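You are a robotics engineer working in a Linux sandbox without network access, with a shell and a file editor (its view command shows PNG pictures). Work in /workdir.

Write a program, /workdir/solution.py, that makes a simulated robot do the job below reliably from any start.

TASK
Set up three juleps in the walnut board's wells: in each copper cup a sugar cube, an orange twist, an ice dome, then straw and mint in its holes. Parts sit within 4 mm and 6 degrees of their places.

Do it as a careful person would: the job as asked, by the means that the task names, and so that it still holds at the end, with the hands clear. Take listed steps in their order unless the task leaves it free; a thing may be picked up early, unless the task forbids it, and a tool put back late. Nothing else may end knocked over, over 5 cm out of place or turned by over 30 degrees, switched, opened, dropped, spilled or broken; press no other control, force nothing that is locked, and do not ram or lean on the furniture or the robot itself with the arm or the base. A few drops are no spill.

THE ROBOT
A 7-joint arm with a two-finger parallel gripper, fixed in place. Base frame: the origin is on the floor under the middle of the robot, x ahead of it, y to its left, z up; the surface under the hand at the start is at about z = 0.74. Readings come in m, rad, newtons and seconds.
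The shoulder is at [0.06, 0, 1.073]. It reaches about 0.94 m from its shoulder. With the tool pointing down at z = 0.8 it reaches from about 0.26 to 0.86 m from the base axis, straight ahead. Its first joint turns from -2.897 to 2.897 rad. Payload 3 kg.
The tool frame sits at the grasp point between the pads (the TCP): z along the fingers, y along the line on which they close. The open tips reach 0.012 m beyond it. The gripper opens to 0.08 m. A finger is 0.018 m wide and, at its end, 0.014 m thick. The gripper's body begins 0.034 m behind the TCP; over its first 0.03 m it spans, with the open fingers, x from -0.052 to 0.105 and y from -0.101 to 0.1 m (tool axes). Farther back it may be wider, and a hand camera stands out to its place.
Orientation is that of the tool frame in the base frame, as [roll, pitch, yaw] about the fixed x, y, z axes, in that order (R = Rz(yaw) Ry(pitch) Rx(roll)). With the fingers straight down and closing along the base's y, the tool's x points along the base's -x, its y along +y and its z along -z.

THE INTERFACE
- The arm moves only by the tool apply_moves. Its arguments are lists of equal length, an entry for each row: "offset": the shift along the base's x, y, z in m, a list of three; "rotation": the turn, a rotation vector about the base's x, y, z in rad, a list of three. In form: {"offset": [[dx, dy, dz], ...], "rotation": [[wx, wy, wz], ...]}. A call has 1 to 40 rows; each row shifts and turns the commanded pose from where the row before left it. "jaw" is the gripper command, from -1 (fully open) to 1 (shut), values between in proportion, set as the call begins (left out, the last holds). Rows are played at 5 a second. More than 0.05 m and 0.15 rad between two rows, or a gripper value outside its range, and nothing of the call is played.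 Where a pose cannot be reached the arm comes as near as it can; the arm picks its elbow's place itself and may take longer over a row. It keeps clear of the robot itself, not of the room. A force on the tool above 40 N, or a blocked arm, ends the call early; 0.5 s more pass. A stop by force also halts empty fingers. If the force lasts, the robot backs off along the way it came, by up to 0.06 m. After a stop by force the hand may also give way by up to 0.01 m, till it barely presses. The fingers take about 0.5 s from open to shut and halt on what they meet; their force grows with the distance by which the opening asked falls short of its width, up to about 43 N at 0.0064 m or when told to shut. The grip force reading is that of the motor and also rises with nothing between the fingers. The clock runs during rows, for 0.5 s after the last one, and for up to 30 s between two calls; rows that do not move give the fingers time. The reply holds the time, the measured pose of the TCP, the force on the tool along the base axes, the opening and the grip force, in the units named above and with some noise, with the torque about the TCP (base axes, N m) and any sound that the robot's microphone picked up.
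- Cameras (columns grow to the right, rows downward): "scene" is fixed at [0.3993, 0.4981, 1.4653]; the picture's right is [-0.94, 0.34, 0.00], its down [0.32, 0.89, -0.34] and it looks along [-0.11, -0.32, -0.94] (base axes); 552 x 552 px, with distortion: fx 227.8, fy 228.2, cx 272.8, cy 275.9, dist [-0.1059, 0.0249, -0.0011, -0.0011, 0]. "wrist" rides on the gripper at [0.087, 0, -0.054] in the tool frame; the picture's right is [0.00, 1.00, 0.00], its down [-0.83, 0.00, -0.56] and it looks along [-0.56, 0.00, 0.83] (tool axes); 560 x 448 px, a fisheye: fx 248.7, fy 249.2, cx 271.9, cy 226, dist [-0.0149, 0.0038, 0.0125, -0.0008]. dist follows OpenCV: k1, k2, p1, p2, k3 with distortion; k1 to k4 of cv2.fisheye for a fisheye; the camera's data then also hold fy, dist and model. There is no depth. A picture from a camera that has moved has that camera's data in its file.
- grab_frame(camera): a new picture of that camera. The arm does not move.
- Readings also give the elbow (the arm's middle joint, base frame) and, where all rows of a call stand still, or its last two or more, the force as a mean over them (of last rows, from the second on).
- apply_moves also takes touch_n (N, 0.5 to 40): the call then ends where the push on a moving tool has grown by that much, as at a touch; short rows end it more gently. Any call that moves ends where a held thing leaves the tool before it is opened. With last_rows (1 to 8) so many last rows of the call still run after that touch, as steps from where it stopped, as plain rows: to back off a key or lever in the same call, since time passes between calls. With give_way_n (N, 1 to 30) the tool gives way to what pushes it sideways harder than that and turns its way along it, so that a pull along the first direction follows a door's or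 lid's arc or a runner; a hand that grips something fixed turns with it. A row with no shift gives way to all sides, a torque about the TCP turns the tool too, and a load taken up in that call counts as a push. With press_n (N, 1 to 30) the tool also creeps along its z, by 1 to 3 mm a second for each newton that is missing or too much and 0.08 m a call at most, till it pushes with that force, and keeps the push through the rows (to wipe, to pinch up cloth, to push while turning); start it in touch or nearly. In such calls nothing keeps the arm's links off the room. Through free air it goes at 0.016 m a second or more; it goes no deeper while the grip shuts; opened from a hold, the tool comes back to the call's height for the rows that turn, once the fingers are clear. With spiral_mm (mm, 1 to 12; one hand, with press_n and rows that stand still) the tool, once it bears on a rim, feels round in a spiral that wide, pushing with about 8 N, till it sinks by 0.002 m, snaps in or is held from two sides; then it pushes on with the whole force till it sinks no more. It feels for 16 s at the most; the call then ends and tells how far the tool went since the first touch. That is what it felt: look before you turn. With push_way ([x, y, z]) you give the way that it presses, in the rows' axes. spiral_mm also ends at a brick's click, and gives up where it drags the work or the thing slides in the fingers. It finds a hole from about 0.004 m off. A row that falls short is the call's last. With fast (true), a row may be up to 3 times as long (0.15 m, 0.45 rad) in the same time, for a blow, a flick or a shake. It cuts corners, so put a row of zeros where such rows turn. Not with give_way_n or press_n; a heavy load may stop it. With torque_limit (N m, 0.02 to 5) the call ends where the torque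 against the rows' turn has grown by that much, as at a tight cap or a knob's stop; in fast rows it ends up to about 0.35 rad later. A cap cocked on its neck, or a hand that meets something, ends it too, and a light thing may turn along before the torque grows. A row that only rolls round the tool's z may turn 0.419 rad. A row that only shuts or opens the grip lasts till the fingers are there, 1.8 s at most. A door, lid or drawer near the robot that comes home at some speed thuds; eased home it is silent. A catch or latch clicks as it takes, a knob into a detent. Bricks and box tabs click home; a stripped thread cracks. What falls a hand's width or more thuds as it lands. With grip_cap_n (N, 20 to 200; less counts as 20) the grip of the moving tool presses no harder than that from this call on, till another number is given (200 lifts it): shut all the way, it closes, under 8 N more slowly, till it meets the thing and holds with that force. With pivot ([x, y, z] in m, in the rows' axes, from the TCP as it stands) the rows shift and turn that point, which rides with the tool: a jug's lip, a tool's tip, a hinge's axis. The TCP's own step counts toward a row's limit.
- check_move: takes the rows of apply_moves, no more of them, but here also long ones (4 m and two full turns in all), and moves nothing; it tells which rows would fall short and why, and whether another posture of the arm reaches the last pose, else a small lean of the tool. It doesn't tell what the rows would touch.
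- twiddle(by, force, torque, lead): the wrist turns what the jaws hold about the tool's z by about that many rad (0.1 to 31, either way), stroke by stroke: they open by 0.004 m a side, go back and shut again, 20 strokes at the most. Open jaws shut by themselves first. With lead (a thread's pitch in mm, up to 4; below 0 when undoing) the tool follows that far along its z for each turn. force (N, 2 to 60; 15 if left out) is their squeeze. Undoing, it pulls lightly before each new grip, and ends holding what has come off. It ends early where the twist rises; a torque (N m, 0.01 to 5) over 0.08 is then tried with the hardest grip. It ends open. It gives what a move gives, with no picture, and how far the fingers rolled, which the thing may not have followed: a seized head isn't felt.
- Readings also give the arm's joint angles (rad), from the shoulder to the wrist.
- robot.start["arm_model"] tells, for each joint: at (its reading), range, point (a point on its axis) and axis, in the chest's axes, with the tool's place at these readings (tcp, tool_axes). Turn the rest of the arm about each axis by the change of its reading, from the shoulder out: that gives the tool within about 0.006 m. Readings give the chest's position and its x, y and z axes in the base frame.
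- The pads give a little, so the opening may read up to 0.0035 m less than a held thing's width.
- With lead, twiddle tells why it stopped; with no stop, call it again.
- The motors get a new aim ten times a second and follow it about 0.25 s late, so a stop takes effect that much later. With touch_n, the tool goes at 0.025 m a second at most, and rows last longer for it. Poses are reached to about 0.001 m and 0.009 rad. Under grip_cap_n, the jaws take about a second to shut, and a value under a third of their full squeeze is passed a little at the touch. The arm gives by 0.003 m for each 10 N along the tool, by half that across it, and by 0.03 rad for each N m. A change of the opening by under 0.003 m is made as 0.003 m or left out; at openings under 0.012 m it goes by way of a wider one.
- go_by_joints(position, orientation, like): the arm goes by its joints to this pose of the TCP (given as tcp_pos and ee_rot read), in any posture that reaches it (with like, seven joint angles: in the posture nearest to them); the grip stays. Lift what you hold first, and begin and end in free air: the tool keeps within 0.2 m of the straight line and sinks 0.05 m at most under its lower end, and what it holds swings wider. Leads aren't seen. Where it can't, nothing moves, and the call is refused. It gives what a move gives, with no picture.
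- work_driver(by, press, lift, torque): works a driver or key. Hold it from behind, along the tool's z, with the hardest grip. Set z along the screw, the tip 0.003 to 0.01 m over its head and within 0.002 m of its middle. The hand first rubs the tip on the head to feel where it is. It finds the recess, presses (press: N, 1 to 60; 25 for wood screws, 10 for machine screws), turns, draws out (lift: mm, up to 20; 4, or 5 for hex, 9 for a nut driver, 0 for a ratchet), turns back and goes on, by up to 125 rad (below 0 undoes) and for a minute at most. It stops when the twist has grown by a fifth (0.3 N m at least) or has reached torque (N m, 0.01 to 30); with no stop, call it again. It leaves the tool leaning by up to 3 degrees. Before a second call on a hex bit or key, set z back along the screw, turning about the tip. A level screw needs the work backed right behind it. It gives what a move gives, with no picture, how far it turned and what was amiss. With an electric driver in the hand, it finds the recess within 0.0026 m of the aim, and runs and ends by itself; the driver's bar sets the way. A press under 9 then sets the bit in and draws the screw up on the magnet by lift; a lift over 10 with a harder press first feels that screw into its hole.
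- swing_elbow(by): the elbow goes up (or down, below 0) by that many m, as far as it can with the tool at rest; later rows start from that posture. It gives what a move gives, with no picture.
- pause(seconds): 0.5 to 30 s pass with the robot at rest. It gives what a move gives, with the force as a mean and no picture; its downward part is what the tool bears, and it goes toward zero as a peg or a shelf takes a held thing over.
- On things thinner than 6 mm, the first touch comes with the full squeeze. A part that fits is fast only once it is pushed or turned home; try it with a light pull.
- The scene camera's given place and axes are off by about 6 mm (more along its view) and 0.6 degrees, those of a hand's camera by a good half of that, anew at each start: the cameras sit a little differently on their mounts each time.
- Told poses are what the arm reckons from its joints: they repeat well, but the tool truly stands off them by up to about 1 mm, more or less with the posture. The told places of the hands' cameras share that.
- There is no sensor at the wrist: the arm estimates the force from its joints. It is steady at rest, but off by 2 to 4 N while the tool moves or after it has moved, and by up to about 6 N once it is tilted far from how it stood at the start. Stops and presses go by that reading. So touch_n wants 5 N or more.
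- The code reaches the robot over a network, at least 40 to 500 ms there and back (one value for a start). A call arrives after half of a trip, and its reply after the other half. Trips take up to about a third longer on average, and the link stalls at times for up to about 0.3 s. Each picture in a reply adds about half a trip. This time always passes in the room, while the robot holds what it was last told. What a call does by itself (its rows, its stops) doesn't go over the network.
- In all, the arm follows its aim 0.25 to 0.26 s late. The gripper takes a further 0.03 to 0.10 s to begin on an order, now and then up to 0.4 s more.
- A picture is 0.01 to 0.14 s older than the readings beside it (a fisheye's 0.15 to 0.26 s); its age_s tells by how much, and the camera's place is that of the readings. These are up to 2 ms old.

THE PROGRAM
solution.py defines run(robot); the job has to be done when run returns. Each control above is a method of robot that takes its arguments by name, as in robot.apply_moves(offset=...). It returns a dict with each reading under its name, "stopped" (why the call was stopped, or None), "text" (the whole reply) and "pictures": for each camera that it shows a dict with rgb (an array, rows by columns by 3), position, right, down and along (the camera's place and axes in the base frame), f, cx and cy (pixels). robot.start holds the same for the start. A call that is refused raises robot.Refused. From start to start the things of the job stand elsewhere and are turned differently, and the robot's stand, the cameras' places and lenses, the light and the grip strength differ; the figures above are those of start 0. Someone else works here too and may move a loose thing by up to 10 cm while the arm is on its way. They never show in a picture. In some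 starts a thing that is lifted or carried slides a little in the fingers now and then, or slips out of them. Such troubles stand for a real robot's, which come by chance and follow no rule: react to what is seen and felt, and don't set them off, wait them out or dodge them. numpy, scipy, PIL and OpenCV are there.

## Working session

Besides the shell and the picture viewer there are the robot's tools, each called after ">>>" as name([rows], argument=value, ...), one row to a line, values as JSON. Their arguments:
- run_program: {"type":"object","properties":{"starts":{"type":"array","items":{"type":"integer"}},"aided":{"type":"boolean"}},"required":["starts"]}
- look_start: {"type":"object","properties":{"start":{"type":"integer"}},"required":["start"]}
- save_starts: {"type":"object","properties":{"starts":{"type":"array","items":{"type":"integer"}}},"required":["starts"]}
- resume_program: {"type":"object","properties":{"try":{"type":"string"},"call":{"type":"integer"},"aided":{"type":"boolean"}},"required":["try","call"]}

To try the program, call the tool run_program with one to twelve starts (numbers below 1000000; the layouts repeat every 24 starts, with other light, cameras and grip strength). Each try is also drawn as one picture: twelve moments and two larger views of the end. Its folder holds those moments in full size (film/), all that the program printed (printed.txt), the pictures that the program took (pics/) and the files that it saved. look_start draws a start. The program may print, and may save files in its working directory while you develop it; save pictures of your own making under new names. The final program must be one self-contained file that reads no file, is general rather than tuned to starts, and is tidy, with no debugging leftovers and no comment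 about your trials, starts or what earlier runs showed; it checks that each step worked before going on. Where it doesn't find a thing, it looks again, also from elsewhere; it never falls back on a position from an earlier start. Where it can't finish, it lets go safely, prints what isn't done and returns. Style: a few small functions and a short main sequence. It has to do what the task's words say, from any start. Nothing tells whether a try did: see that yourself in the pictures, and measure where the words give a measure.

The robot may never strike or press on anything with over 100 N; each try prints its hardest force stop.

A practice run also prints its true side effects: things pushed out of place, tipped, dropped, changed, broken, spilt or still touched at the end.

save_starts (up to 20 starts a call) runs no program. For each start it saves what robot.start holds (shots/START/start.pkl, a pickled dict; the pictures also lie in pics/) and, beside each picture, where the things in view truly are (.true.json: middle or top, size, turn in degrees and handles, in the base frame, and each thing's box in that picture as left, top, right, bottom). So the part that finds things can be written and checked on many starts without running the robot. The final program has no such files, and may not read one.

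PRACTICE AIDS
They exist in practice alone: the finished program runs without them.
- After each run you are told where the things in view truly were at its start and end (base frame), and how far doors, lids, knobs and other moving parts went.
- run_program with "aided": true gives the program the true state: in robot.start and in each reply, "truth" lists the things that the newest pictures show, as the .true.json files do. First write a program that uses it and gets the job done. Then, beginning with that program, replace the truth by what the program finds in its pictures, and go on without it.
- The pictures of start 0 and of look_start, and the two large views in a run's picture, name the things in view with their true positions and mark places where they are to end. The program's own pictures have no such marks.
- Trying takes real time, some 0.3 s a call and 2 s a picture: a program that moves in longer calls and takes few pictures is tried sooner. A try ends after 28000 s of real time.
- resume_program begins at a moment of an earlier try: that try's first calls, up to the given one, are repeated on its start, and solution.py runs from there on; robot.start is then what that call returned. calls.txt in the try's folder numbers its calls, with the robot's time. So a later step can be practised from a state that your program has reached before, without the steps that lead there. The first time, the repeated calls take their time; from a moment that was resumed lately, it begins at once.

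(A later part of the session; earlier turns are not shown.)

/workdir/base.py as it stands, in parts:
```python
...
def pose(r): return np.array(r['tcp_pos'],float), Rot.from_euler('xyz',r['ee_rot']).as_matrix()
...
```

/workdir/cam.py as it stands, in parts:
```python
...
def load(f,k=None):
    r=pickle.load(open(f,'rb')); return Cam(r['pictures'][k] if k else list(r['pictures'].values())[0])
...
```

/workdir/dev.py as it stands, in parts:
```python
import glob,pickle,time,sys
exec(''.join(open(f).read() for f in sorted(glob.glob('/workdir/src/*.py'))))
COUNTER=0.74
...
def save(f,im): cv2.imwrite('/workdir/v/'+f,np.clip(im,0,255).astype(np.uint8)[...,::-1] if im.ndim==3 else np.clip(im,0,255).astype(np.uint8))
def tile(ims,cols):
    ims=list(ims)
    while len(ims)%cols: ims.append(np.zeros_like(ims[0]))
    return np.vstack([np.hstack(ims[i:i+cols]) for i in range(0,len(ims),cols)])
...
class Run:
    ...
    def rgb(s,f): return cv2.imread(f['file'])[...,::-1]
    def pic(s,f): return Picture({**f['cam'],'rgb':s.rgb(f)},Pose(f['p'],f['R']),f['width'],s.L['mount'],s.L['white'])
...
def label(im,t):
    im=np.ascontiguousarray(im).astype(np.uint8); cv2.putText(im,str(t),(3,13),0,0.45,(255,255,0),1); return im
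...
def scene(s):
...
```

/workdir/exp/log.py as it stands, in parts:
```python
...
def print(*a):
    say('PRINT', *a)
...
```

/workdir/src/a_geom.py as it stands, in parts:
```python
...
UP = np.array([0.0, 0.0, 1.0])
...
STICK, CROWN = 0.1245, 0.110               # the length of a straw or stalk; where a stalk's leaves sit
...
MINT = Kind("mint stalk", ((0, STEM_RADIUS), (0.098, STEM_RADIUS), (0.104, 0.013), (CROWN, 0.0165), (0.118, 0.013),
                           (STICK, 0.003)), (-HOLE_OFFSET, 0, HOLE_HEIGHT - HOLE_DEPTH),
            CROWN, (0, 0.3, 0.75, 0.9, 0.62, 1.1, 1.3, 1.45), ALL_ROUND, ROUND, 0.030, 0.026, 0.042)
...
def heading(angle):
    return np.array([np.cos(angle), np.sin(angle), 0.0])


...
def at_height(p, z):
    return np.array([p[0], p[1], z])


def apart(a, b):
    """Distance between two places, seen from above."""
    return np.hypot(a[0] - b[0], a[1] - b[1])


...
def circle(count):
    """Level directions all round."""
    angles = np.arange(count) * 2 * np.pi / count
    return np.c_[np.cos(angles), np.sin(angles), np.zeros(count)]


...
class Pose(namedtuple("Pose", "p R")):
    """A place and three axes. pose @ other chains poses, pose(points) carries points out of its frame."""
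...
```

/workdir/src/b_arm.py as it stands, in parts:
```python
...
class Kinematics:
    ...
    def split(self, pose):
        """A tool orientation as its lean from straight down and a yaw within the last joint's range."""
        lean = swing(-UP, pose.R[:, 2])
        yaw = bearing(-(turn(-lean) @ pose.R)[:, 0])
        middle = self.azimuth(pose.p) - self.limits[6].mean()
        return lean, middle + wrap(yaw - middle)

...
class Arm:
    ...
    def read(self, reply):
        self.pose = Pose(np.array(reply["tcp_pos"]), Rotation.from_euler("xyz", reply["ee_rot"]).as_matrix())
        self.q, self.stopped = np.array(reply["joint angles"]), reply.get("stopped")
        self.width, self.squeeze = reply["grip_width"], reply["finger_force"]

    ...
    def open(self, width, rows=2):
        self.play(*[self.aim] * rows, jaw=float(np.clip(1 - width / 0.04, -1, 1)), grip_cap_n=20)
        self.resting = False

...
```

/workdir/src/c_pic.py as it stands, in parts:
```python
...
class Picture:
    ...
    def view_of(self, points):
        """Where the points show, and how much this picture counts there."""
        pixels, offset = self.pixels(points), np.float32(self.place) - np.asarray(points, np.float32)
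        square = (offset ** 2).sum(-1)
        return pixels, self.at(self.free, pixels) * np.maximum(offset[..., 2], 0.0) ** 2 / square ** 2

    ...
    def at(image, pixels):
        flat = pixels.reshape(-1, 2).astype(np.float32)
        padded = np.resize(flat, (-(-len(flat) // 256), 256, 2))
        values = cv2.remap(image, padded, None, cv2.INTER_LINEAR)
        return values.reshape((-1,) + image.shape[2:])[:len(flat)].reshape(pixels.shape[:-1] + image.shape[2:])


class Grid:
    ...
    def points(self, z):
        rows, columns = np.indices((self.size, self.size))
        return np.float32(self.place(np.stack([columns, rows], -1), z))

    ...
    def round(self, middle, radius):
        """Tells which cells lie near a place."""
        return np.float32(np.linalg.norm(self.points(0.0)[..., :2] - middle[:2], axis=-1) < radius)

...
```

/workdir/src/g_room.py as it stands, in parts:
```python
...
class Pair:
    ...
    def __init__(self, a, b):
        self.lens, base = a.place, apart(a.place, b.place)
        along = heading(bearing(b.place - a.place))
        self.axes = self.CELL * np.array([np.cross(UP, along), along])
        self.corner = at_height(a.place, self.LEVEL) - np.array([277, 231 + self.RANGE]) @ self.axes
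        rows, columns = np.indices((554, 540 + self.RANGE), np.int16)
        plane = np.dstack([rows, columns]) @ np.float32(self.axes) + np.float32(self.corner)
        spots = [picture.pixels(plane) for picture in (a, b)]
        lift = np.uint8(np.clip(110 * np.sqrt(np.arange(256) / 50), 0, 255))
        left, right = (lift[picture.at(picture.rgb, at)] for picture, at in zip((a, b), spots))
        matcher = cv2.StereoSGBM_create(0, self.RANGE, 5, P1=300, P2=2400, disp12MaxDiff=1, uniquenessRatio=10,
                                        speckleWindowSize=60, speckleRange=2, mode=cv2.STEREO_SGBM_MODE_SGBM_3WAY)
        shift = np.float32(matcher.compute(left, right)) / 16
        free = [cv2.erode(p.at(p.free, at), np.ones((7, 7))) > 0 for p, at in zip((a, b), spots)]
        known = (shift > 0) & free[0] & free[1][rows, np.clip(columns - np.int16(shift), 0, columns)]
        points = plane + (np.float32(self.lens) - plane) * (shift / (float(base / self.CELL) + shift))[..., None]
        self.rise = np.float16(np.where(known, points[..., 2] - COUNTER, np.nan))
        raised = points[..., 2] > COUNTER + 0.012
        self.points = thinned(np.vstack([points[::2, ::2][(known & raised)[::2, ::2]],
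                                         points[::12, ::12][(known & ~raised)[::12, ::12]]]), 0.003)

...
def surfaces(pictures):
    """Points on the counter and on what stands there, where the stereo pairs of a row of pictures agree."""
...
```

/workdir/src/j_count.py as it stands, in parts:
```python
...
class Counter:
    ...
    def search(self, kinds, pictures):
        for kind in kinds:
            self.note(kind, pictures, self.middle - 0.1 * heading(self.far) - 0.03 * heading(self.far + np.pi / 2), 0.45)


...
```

```bash
cd /workdir; cat >> dev.py <<'E'
ALL=[72,73,74,3,100,101,102,103,104,105,106,107,108,109,110,111,16,17,18,19,20,21,22,23]
def sweep_of(s):
    d,parts=scene(s); r=Run(os.path.basename(d['run'])); r.L['mount']=d['mount']
    return [r.pic(f) for f in r.F if f['tag']=='survey'][-31:]
def ortho(P,mid,far,reach,cell,z=COUNTER+0.01):
    n=int(reach/cell); v,u=np.mgrid[-n:n,-n:n]*cell
    pts=np.float32(at_height(mid,z)+u[...,None]*heading(far-np.pi/2)-v[...,None]*heading(far))
    tot=w=0
    for p in P:
        px,wt=p.view_of(pts); wt=(wt/20)**6
        tot=tot+p.at(np.float32(p.rgb),px)*wt[...,None]; w=w+wt
    return tot/(w[...,None]+1e-20)
E
cat > t52.py <<'E'
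from dev import *
ims=[]
for s in ALL:
    d,parts=scene(s); P=sweep_of(s); o,n=d['o'],d['n']
    mid=o-0.08*heading(n)-0.05*heading(n+np.pi/2)
    im=np.ascontiguousarray(np.clip(ortho(P,mid,n,0.38,0.0016)*1.2,0,255).astype(np.uint8))[40:-50]
    im=np.ascontiguousarray(im)
    def px(p): q=p-mid; return (int(237+q@heading(n-np.pi/2)/0.0016),int(197-q@heading(n)/0.0016))
    for q in parts:
        if q.kind is MINT:
            cv2.line(im,px(q.foot),px(q.pose(0.11*UP)),(255,0,255),1); cv2.circle(im,px(q.pose(0.11*UP)),11,(255,0,255),1)
            cv2.putText(im,'%d'%np.degrees(np.arccos(q.way[2])),px(q.foot),0,0.4,(255,0,0),1)
    ims.append(label(im,'%d (%d)'%(s%24,s)))
save('lay_a.png',tile(ims[:12],4)); save('lay_b.png',tile(ims[12:],4))
E
time python3 t52.py
```

```text
real	0m39.366s
user	0m39.523s
sys	0m0.923s
```

View /workdir/v/lay_a.png

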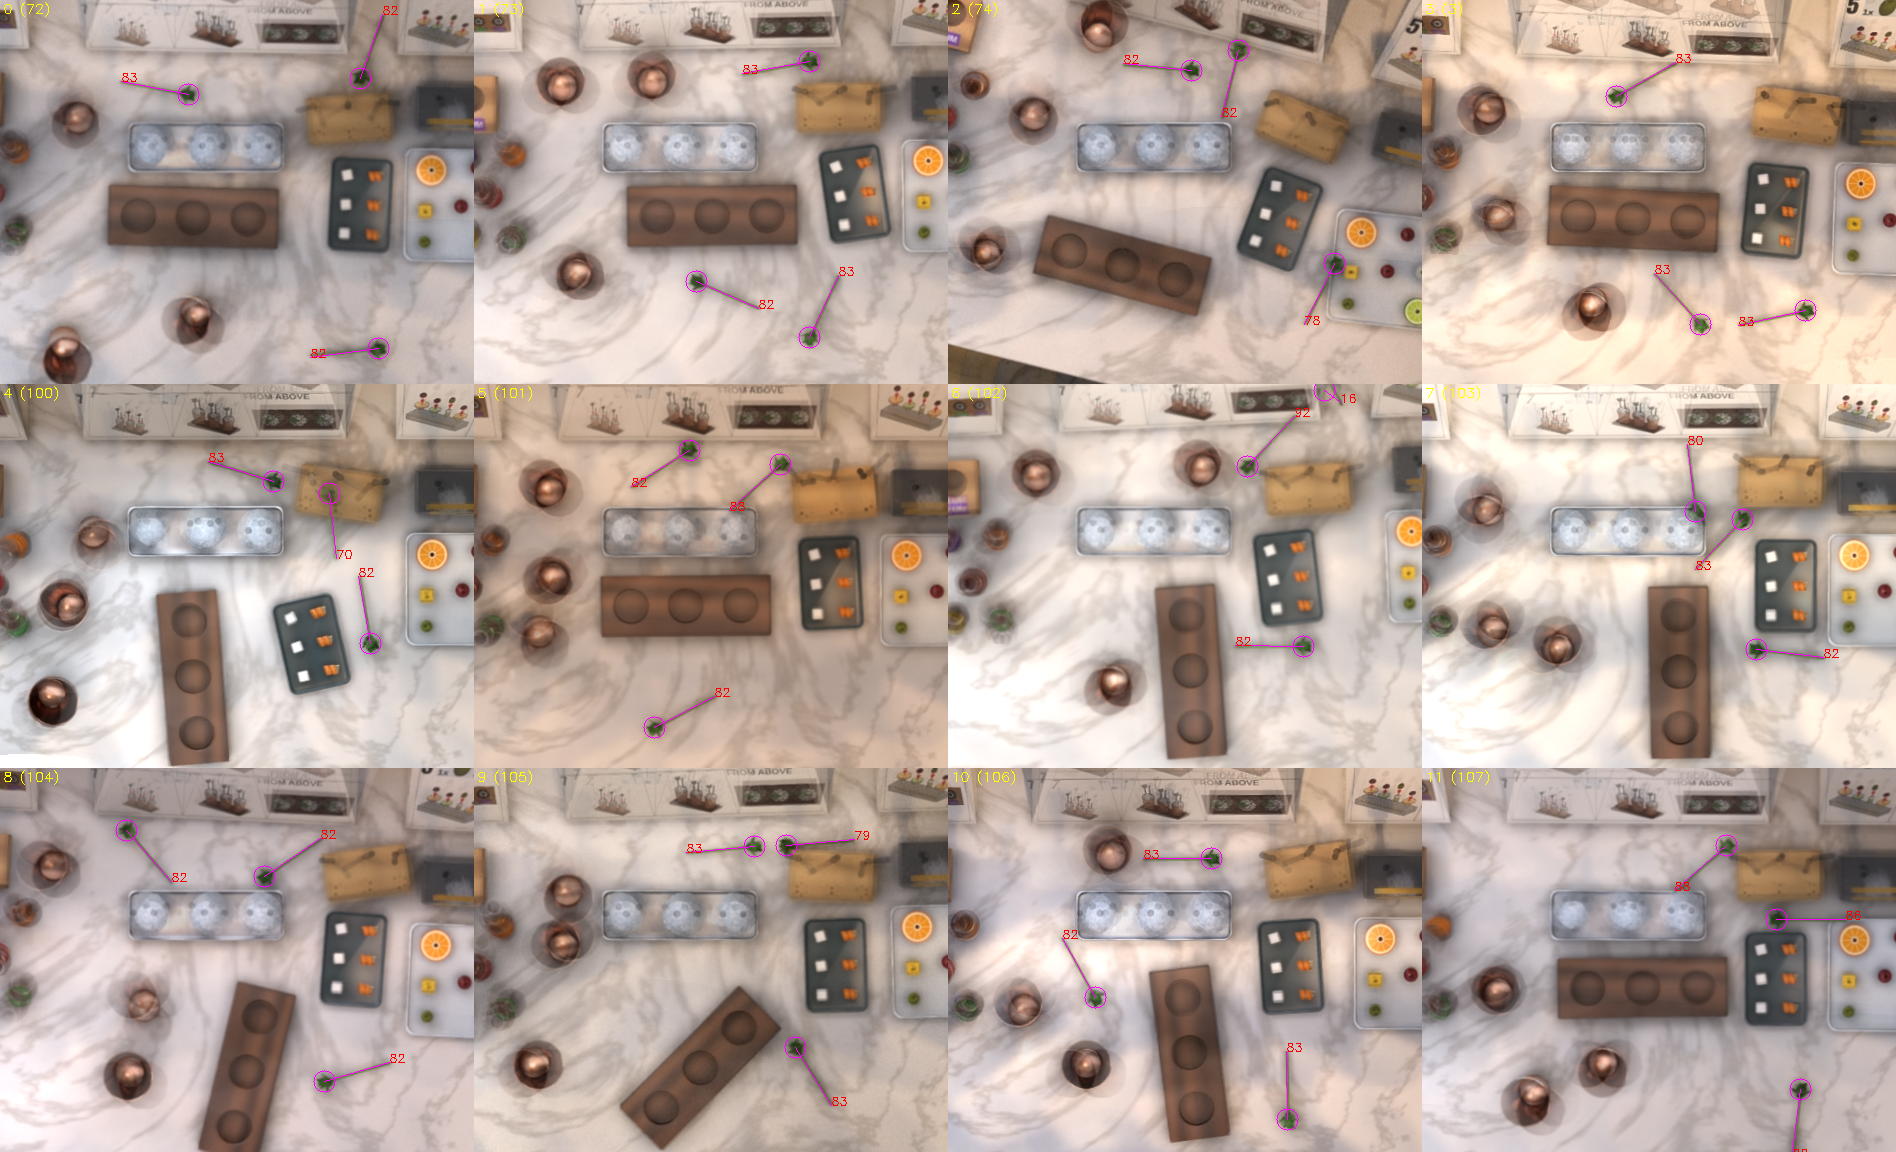

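View /workdir/v/lay_b.png

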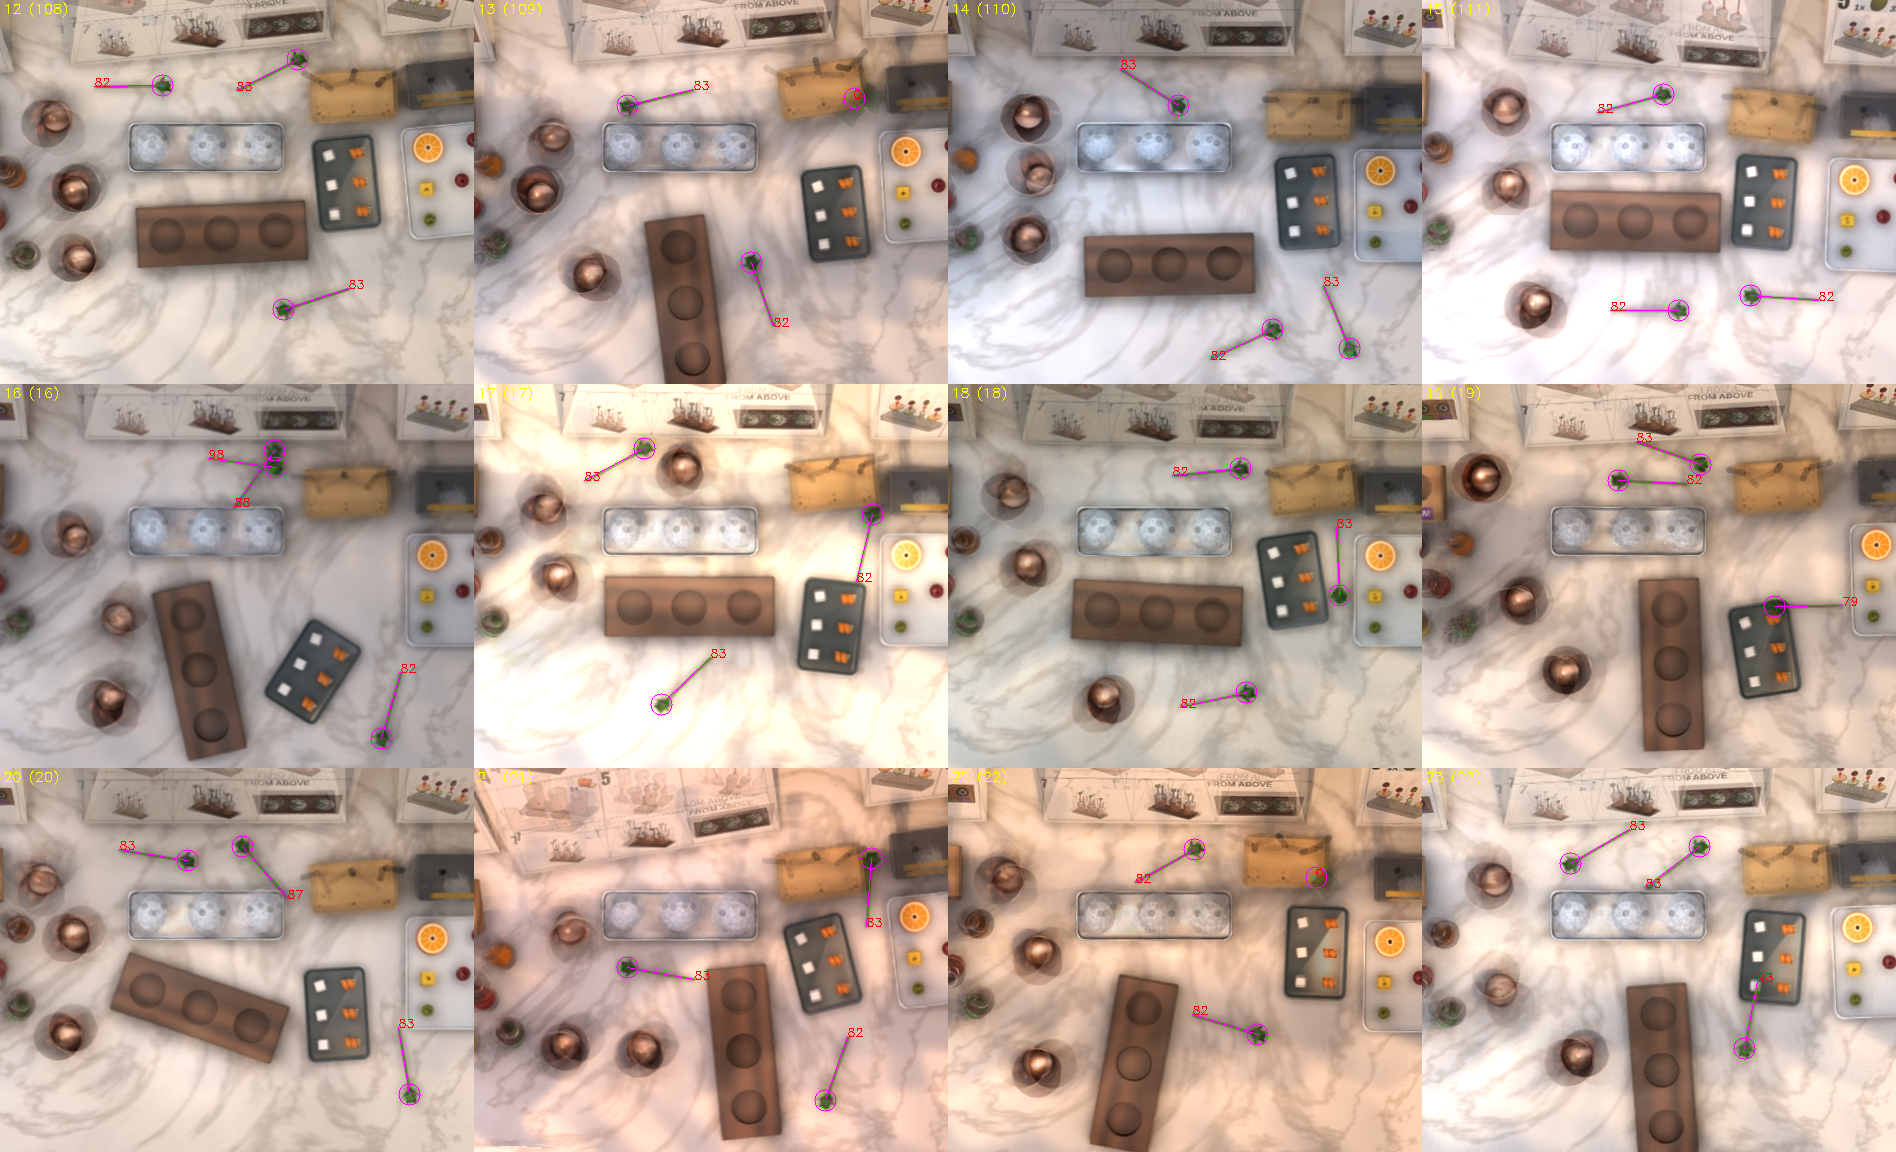

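```bash
cd /workdir; grep -h -B1 -E "beside a mint|missed a mint|mint stalk slipped" runs/043_start1*/log.txt /dev/null -H | sed 's/stopped in row.*as the tool got//; s/; the commanded.*one//; s/runs.043_start//; s/.log.txt//' | grep -v '^--' | cut -c1-160 | head -50
cat > t53.py <<'E'
from dev import *
import re
ims=[]
for s in range(100,112):
    r=Run(f'043_start{s}'); n=0
    for l in open(r.dir+'/log.txt'):
        if re.search('beside a mint|missed a mint',l) and n<2:
            c=int(l.split()[0]); f=[f for f in r.F if f['call']<=c][-1]; n+=1
            ims.append(label(r.rgb(f)[60:400,100:440],f"{s} {c} {'miss' if 'missed' in l else 'met'}"))
save('mm.png',tile(ims,5))
E
python3 t53.py
```

```text
103-1205 1795.5 STOP lay_out/fetch/take  [-0.8, -0.7, 0.1] [0.4909, -0.0247, 0.7617]
103:1207 1797.8 PRINT the fingers met something beside a mint stalk
103-1218 1815.5 STOP lay_out/fetch/take  [-0.3, -0.3, 2.2] [0.4899, -0.0234, 0.7615]
103:1220 1817.9 PRINT the fingers met something beside a mint stalk
103-1236 1844.5 STOP lay_out/fetch/take  [0.3, 0.0, -1.7] [0.4886, -0.0272, 0.7632]
103:1238 1846.7 PRINT the fingers met something beside a mint stalk
104- 651  940.8 STOP fetch/take  [-1.1, 0.0, 2.2] [0.7374, 0.0007, 0.7651]
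104: 653  943.4 PRINT the fingers met something beside a mint stalk
104- 862 1295.7 STOP lay_out/fetch/take  [-0.1, -0.3, 1.5] [0.7379, 0.0014, 0.7651]
104: 864 1298.2 PRINT the fingers met something beside a mint stalk
104- 880 1336.8 STOP lay_out/fetch/take  [0.9, -0.3, 3.7] [0.7397, -0.0003, 0.7646]
104: 882 1339.3 PRINT the fingers met something beside a mint stalk
106-1561 2222.1 STOP lay_out/fetch/take/grip stopped in row 2: the held thing left the tool [0.5, -0.4, 1.5] [0.7562, 0.0403, 0.7588]
106:1564 2225.3 PRINT the fingers missed a mint stalk
106-1575 2246.8 CALL swing_elbow time_s: 2246.8 tcp_pos: [0.7504, 0.0425, 0.798] ee_rot: [-3.138, 0.249, 2.365] contact_force: [1.1, 
106:1583 2255.5 PRINT the fingers missed a mint stalk
107-2151 2534.8 STOP lay_out/fetch/take  [0.6, -3.2, -1.8] [0.6098, 0.4681, 0.7622]
107:2153 2537.1 PRINT the fingers met something beside a mint stalk
107-2164 2558.8 STOP lay_out/fetch/take  [-1.4, -3.5, -1.7] [0.6125, 0.4682, 0.7615]
107:2166 2560.9 PRINT the fingers met something beside a mint stalk
107-2179 2584.6 STOP lay_out/fetch/take  [-1.4, -3.8, -1.0] [0.6106, 0.4712, 0.7609]
107:2181 2586.7 PRINT the fingers met something beside a mint stalk
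107-2195 2611.5 STOP lay_out/fetch/take  [-0.9, -2.8, -1.8] [0.6113, 0.4692, 0.7605]
107:2199 2616.5 PRINT the fingers missed a mint stalk
107-2224 2649.9 STOP lay_out/fetch/take  [-0.7, -2.8, -2.0] [0.6184, 0.471, 0.7615]
107:2226 2652.1 PRINT the fingers met something beside a mint stalk
107-2237 2669.1 STOP lay_out/fetch/take  [1.4, -1.6, -3.6] [0.6188, 0.4729, 0.7615]
107:2239 2671.2 PRINT the fingers met something beside a mint stalk
107-2250 2692.6 STOP lay_out/fetch/take  [-0.7, 0.3, 0.1] [0.6248, 0.4755, 0.7614]
107:2252 2694.7 PRINT the fingers met something beside a mint stalk
108-1184 1654.9    close true-est [-0.6  0.3 -2.1] yaw 0 tilt 83
108:1194 1671.5 PRINT the fingers missed a mint stalk
109-1332 2027.0    close true-est [ 0.5 -0.3 -0.1] yaw -0 tilt 83
109:1340 2041.7 PRINT the fingers missed a mint stalk
109-1364 2081.5 CALL swing_elbow time_s: 2081.5 tcp_pos: [0.3407, 0.4245, 0.7956] ee_rot: [3.142, 0.246, 0.005] contact_force: [0.0, 
109:1372 2093.0 PRINT the fingers missed a mint stalk
109-1393 2129.3    close true-est [-0.4 -0.5  0.1] yaw 0 tilt 83
109:1401 2146.0 PRINT the fingers missed a mint stalk
109-1411 2165.9 CALL swing_elbow time_s: 2165.9 tcp_pos: [0.3317, 0.4115, 0.7957] ee_rot: [3.14, 0.25, -0.519] contact_force: [0.0, 1
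109:1419 2176.8 PRINT the fingers missed a mint stalk
110-1382 2035.3 STOP fetch/take  [0.3, 0.6, 2.3] [0.5328, 0.6629, 0.7649]
110:1384 2037.7 PRINT the fingers met something beside a mint stalk
110-1404 2084.4 STOP lay_out/fetch/take  [0.1, 0.8, 2.2] [0.5319, 0.6646, 0.7643]
110:1406 2086.8 PRINT the fingers met something beside a mint stalk
111-1347 1843.3 STOP lay_out/set_down stopped in row 24: the held thing left the tool [-0.3, -0.2, 0.8] [0.428, -0.2658, 0.8952]
111:1347 1843.3 PRINT a mint stalk slipped from the fingers
```

View /workdir/v/mm.png

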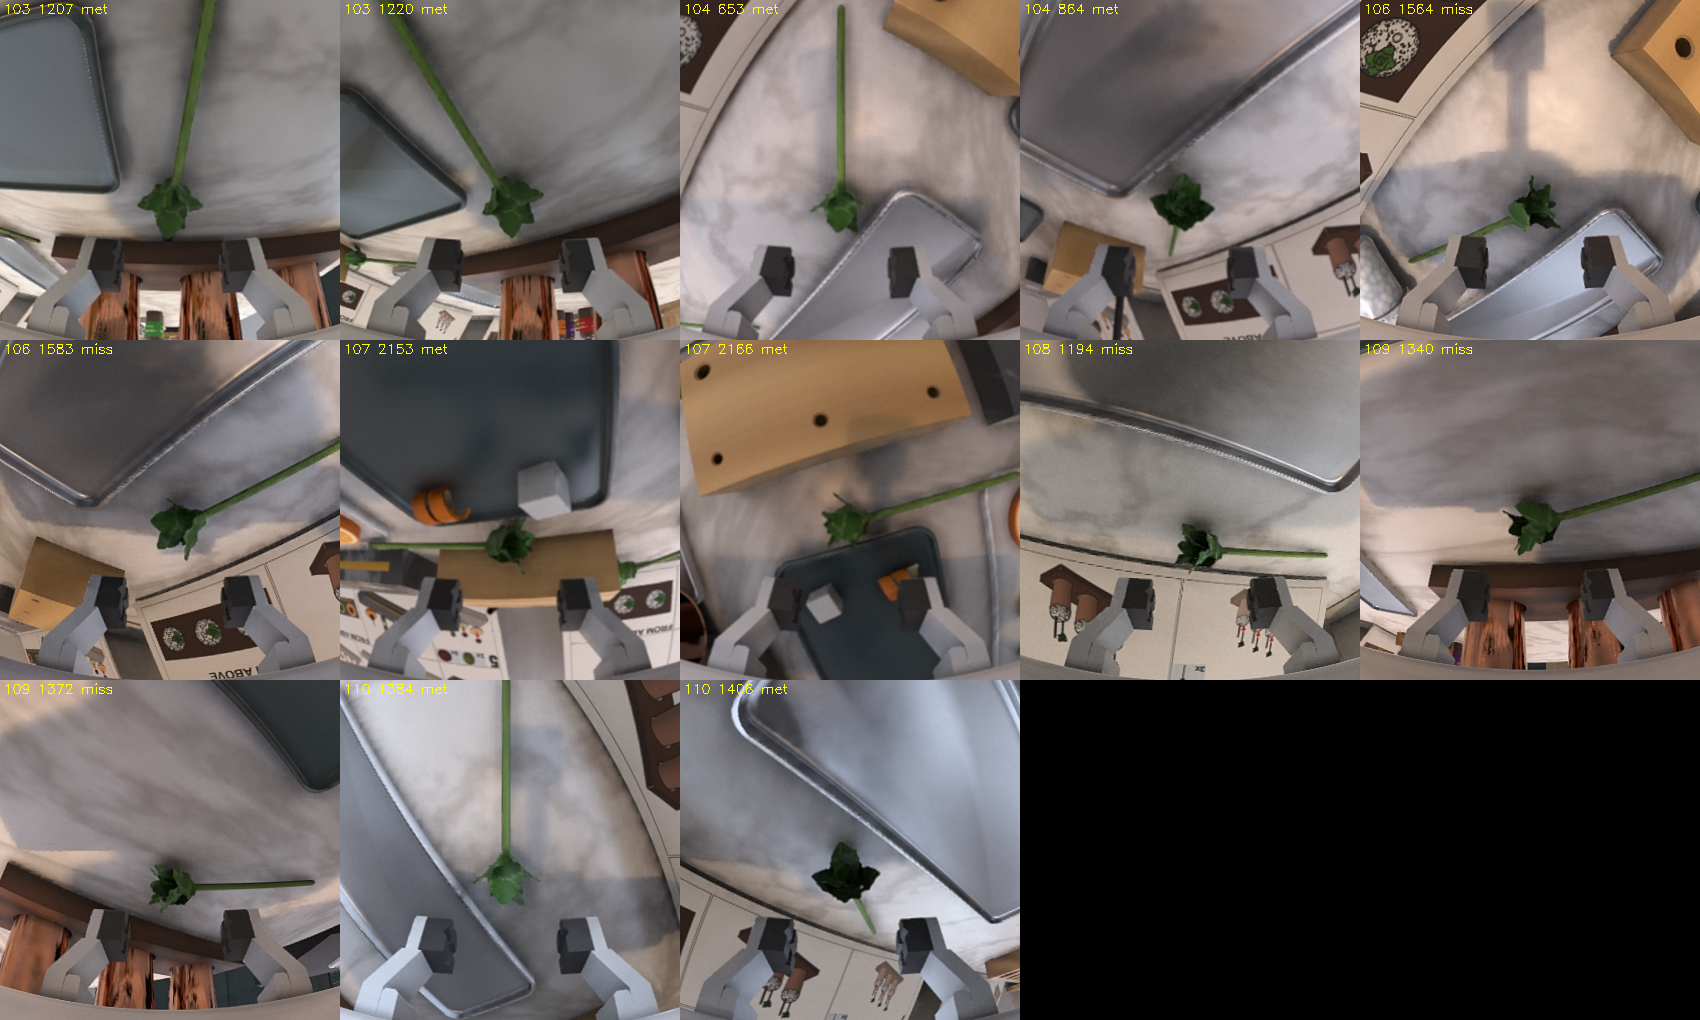

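```bash
cd /workdir; cat > t54.py <<'E'
from dev import *
rows=[]
for d in sorted(glob.glob('runs/04[3]*/log.pkl')+glob.glob('runs/039*/log.pkl')):
    try: r=Run(d.split('/')[1])
    except Exception as e: continue
    for i,f in enumerate(r.F):
        if f['load']=='mint stalk' and r.F[i-1]['load'] is None:
            H=Pose(*f['held']); way=H.R[:,2]; c=H(CROWN*UP)
            rows.append((abs(way[1]),way[2],f['width']*1e3,*(c*1e3),d[14:17],f['tag']))
for x in sorted(rows): print('%.2f %.2f w %.1f  c %.1f %.1f %.1f %s %s'%x)
E
python3 t54.py | awk '{print}' | cut -c1-70 | column -c 200
```

```text
bash: column: command not found
```

```bash
cd /workdir; python3 t54.py | sed 's/fetch/f/; s/lay_out/lay/; s/stand_up.*/su/; s/thread_in.*/t/' | awk '{printf "%s %s w%s %s %s | ", $1,$2,$4,$9,$10; if(NR%5==0)print ""}'; grep -h -A3 "missed a mint" runs/043_start10[689]/log.txt | head -0; python3 - <<'E'
import pickle
for s,c in ((106,1564),(106,1583),(108,1194),(109,1340),(109,1372),(109,1401),(109,1419),(107,2199)):
    L=pickle.load(open(f'/workdir/runs/043_start{s}/log.pkl','rb'))
    print(s,[(round(x['grip_width']*1e3,1),x['finger_force']) for x in L['calls'][c-6:c-1] if x['grip_width']])
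E
```

```text
0.00 -0.81 w30.1 110 f | 0.00 -0.81 w29.7 108 f | 0.00 -0.74 w30.0 107 f | 0.00 -0.73 w29.4 104 f | 0.00 -0.73 w29.5 106 f | 
0.00 -0.73 w30.2 78/ f | 0.00 -0.73 w29.0 106 f | 0.00 -0.73 w29.0 104 f | 0.00 -0.73 w29.9 72/ f | 0.00 -0.73 w29.8 109 f | 
0.00 -0.73 w28.8 111 f | 0.00 -0.73 w30.0 109 f | 0.00 -0.73 w29.5 106 f | 0.00 -0.73 w29.7 111 f | 0.00 -0.73 w30.1 110 f | 
0.00 -0.73 w28.6 102 f | 0.00 -0.73 w28.8 108 f | 0.00 -0.73 w29.7 102 f | 0.00 -0.63 w29.8 103 f | 0.00 -0.62 w29.8 103 f | 
0.00 -0.62 w29.9 79/ f | 0.00 -0.45 w29.8 110 f | 0.00 -0.45 w28.8 100 f | 0.00 -0.28 w29.3 103 f | 0.00 -0.27 w28.8 111 f | 
0.00 -0.27 w29.7 73/ f | 0.00 -1.00 w29.1 104 su | 0.00 -1.00 w28.8 79/ su | 0.00 -1.00 w29.1 104 su | 0.00 -1.00 w28.8 111 su | 
0.00 -1.00 w29.0 79/ su | 0.00 -1.00 w28.8 100 su | 0.00 -1.00 w29.5 79/ su | 0.00 -1.00 w28.9 107 su | 0.00 -1.00 w29.3 102 su | 
0.00 -1.00 w30.2 78/ su | 0.00 -1.00 w29.6 72/ su | 0.00 -1.00 w29.2 79/ su | 0.00 -1.00 w29.0 79/ su | 0.00 -1.00 w29.0 104 su | 
0.00 -1.00 w29.6 72/ su | 0.00 -1.00 w29.1 104 su | 0.00 -1.00 w29.9 78/ su | 0.00 -1.00 w29.2 79/ su | 0.00 -1.00 w29.1 104 su | 
0.00 -1.00 w29.9 72/ su | 0.00 -1.00 w29.0 104 su | 0.00 -1.00 w29.6 72/ su | 0.00 -1.00 w29.1 111 su | 0.00 -1.00 w29.9 78/ su | 
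0.00 -1.00 w28.6 104 su | 0.00 -1.00 w28.9 107 su | 0.00 -1.00 w29.0 79/ su | 0.00 -1.00 w29.9 78/ su | 0.00 -1.00 w30.2 78/ su | 
0.00 -1.00 w28.9 107 su | 0.00 -1.00 w27.5 104 su | 0.00 -1.00 w29.2 72/ su | 0.00 -1.00 w29.0 79/ su | 0.00 -1.00 w29.9 103 su | 
0.00 -1.00 w29.6 72/ su | 0.00 -1.00 w27.7 104 su | 0.00 -1.00 w27.5 104 su | 0.00 -1.00 w30.1 110 su | 0.00 -1.00 w29.2 72/ su | 
0.00 -1.00 w29.2 72/ su | 0.00 -1.00 w29.2 72/ su | 0.00 -1.00 w29.8 103 su | 0.00 -1.00 w29.0 79/ su | 0.00 -1.00 w29.5 79/ su | 
0.00 -1.00 w29.1 108 su | 0.00 -1.00 w30.2 78/ su | 0.00 -1.00 w29.9 72/ su | 0.00 -1.00 w30.2 109 su | 0.00 -1.00 w29.6 72/ su | 
0.00 -1.00 w28.9 107 su | 0.00 -1.00 w30.1 102 su | 0.00 -1.00 w29.4 111 su | 0.00 -1.00 w30.1 102 su | 0.00 -1.00 w30.0 110 su | 
0.01 0.37 w30.1 105 lay/f | 0.01 0.13 w29.0 81/ lay/f | 0.03 -0.36 w29.3 104 lay/f | 0.27 -0.12 w29.5 106 lay/f | 0.32 0.11 w29.3 104 lay/f | 
0.46 -0.34 w28.7 110 lay/f | 0.47 0.31 w28.6 103 lay/f | 0.60 0.28 w27.5 103 lay/f | 0.68 0.06 w27.5 104 lay/f | 0.73 0.04 w27.6 106 lay/f | 
0.76 -0.27 w28.1 109 lay/f | 0.77 -0.27 w26.4 108 lay/f | 0.84 -0.13 w26.7 111 lay/f | 0.99 -0.13 w27.7 109 lay/f | 106 [(42.0, 0.0), (24.6, 26.2), (23.8, 25.5), (41.8, 0.1)]
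106 [(41.8, 0.1), (26.2, 0.1), (26.2, 0.0), (42.1, 0.1)]
108 [(42.3, 0.0), (27.3, 0.1), (27.3, 0.0), (42.3, 0.0)]
109 [(42.2, 0.0), (26.2, 0.0), (26.2, 0.2), (42.2, 0.0)]
109 [(42.0, 0.1), (26.0, 0.2), (26.0, 0.0), (42.0, 0.0)]
109 [(41.2, 0.0), (27.3, 3.2), (27.1, 2.7), (42.0, 0.1)]
109 [(41.2, 0.1), (26.5, 0.0), (26.5, 0.1), (42.4, 0.0)]
107 [(42.2, 0.0), (25.5, 0.4), (25.5, 0.2), (42.6, 0.2)]
```

```bash
cd /workdir; cat > t55.py <<'E'
import re,glob
src=''.join(open(f).read() for f in sorted(glob.glob('/workdir/src/*.py')))
from dev import *
exec(src.replace("raised = points[..., 2] > COUNTER + 0.012","raised = points[..., 2] > COUNTER + 0.005"))
ims=[]
for s in (104,107,17):
    d,parts=scene(s); P=sweep_of(s); o,n=d['o'],d['n']; t=time.time()
    pts=surfaces(P); print(len(pts),time.time()-t)
    mid=o-0.06*heading(n)-0.08*heading(n+np.pi/2); N=300; c=0.001
    im=np.clip(ortho(P,mid,n,0.3,c)*1.2,0,255).astype(np.uint8)
    q=pts-mid; u=(N+q@heading(n-np.pi/2)/c).astype(int); v=(N-q@heading(n)/c).astype(int); h=pts[:,2]-COUNTER
    k=(u>=0)&(u<2*N-1)&(v>=0)&(v<2*N-1)&(h>0.005)
    H=np.zeros((2*N,2*N),np.float32); np.maximum.at(H,(v[k],u[k]),h[k]); H=cv2.dilate(H,np.ones((3,3)))
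    col=cv2.applyColorMap(np.uint8(np.clip(H/0.025*255,0,255)),cv2.COLORMAP_JET)[...,::-1]
    ims.append(np.where(H[...,None]>0,col,im))
save('low.png',tile(ims,3))
E
python3 t55.py
```

```text
158461 2.8070859909057617
146245 2.849912643432617
138937 2.9582183361053467
```

View /workdir/v/low.png

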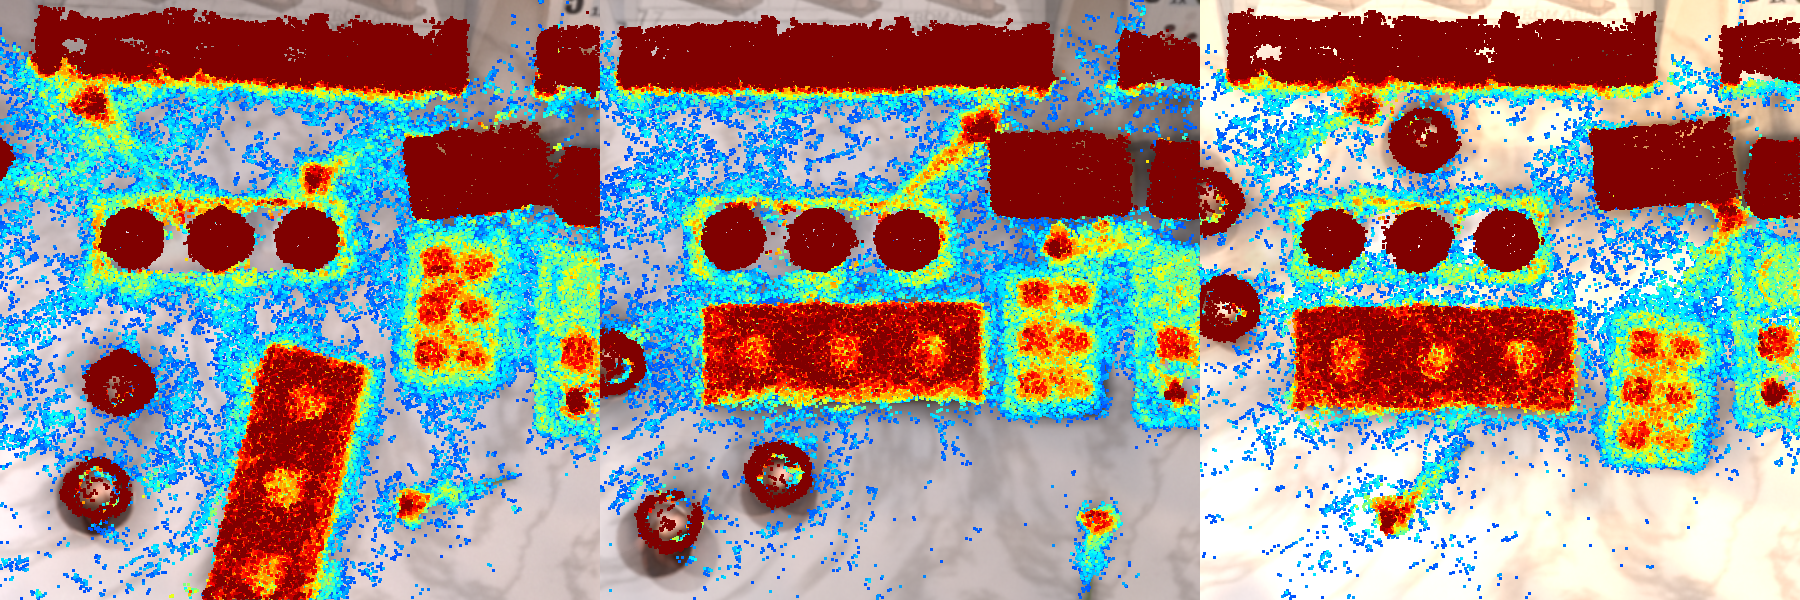

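```bash
cd /workdir; cat > t56.py <<'E'
from dev import *
for d in sorted(glob.glob('runs/04[3]*/log.pkl')+glob.glob('runs/039*/log.pkl')):
    L=pickle.load(open(d,'rb')); F=L['frames']
    last={}
    for e in L['events']:
        if e[2]=='mint stalk': last[e[3]]=e
    for w,e in last.items():
        seat=Pose(*e[4]); out=[]
        for f in F[e[1]-4:]:
            T=[t for t in f['truth'] if 'mint' in t['name'] and apart(t['centre'],seat.p)<0.01 and abs(t['centre'][2]-0.881)<0.004]
            if T: out.append((L['calls'][f['call']-1]['time_s'],T[0]['tilt'],((T[0]['centre']-seat.p)@seat.R*1e3)[:2]))
        if out:
            ch=[o for i,o in enumerate(out) if i==0 or i==len(out)-1 or o[1]!=out[i-1][1]]
            print(d[5:17],w,' '.join('%d:%d(%.0f,%.0f)'%(o[0]-out[0][0],o[1],*o[2]) for o in ch[:7]))
E
python3 t56.py
```

```text
039_start72/ 2 0:3(-1,4) 272:4(-1,4) 1403:4(-1,4)
039_start78/ 2 0:5(2,3) 1618:5(2,3)
039_start79/ 2 0:4(0,-1) 34:3(0,-3) 42:4(-4,0) 50:8(-4,-5) 660:7(3,-4) 1517:5(2,-5) 1537:5(3,-4)
043_start100 2 0:6(-2,-0) 305:6(-2,-0)
043_start102 2 0:6(-3,0) 403:6(-3,0)
043_start102 1 0:5(2,-2) 111:5(2,-2)
043_start103 2 0:7(4,2) 723:7(4,2)
043_start103 1 0:4(-1,-0) 132:8(-2,-3) 355:8(-2,-3)
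043_start103 0 0:4(3,-1) 20:4(3,-1)
043_start104 2 0:3(-2,-1) 605:4(-2,-1) 1221:4(-2,-1)
043_start104 1 0:6(-0,-4) 63:1(-0,-1) 74:8(3,-3) 191:8(3,-3)
043_start106 2 0:7(3,2) 759:7(3,2)
043_start108 2 0:3(-2,-3) 518:3(-2,-3)
043_start108 1 0:5(2,0) 112:5(2,0)
043_start109 2 0:2(-2,-2) 484:2(-2,-2)
043_start109 1 0:6(-3,1) 23:6(-3,1)
043_start110 2 0:1(-3,-0) 903:1(-3,-0)
043_start110 1 0:5(2,2) 434:5(2,2)
043_start111 2 0:6(-3,0) 570:6(-3,0)
043_start111 1 0:5(-3,1) 306:5(-3,1)
```

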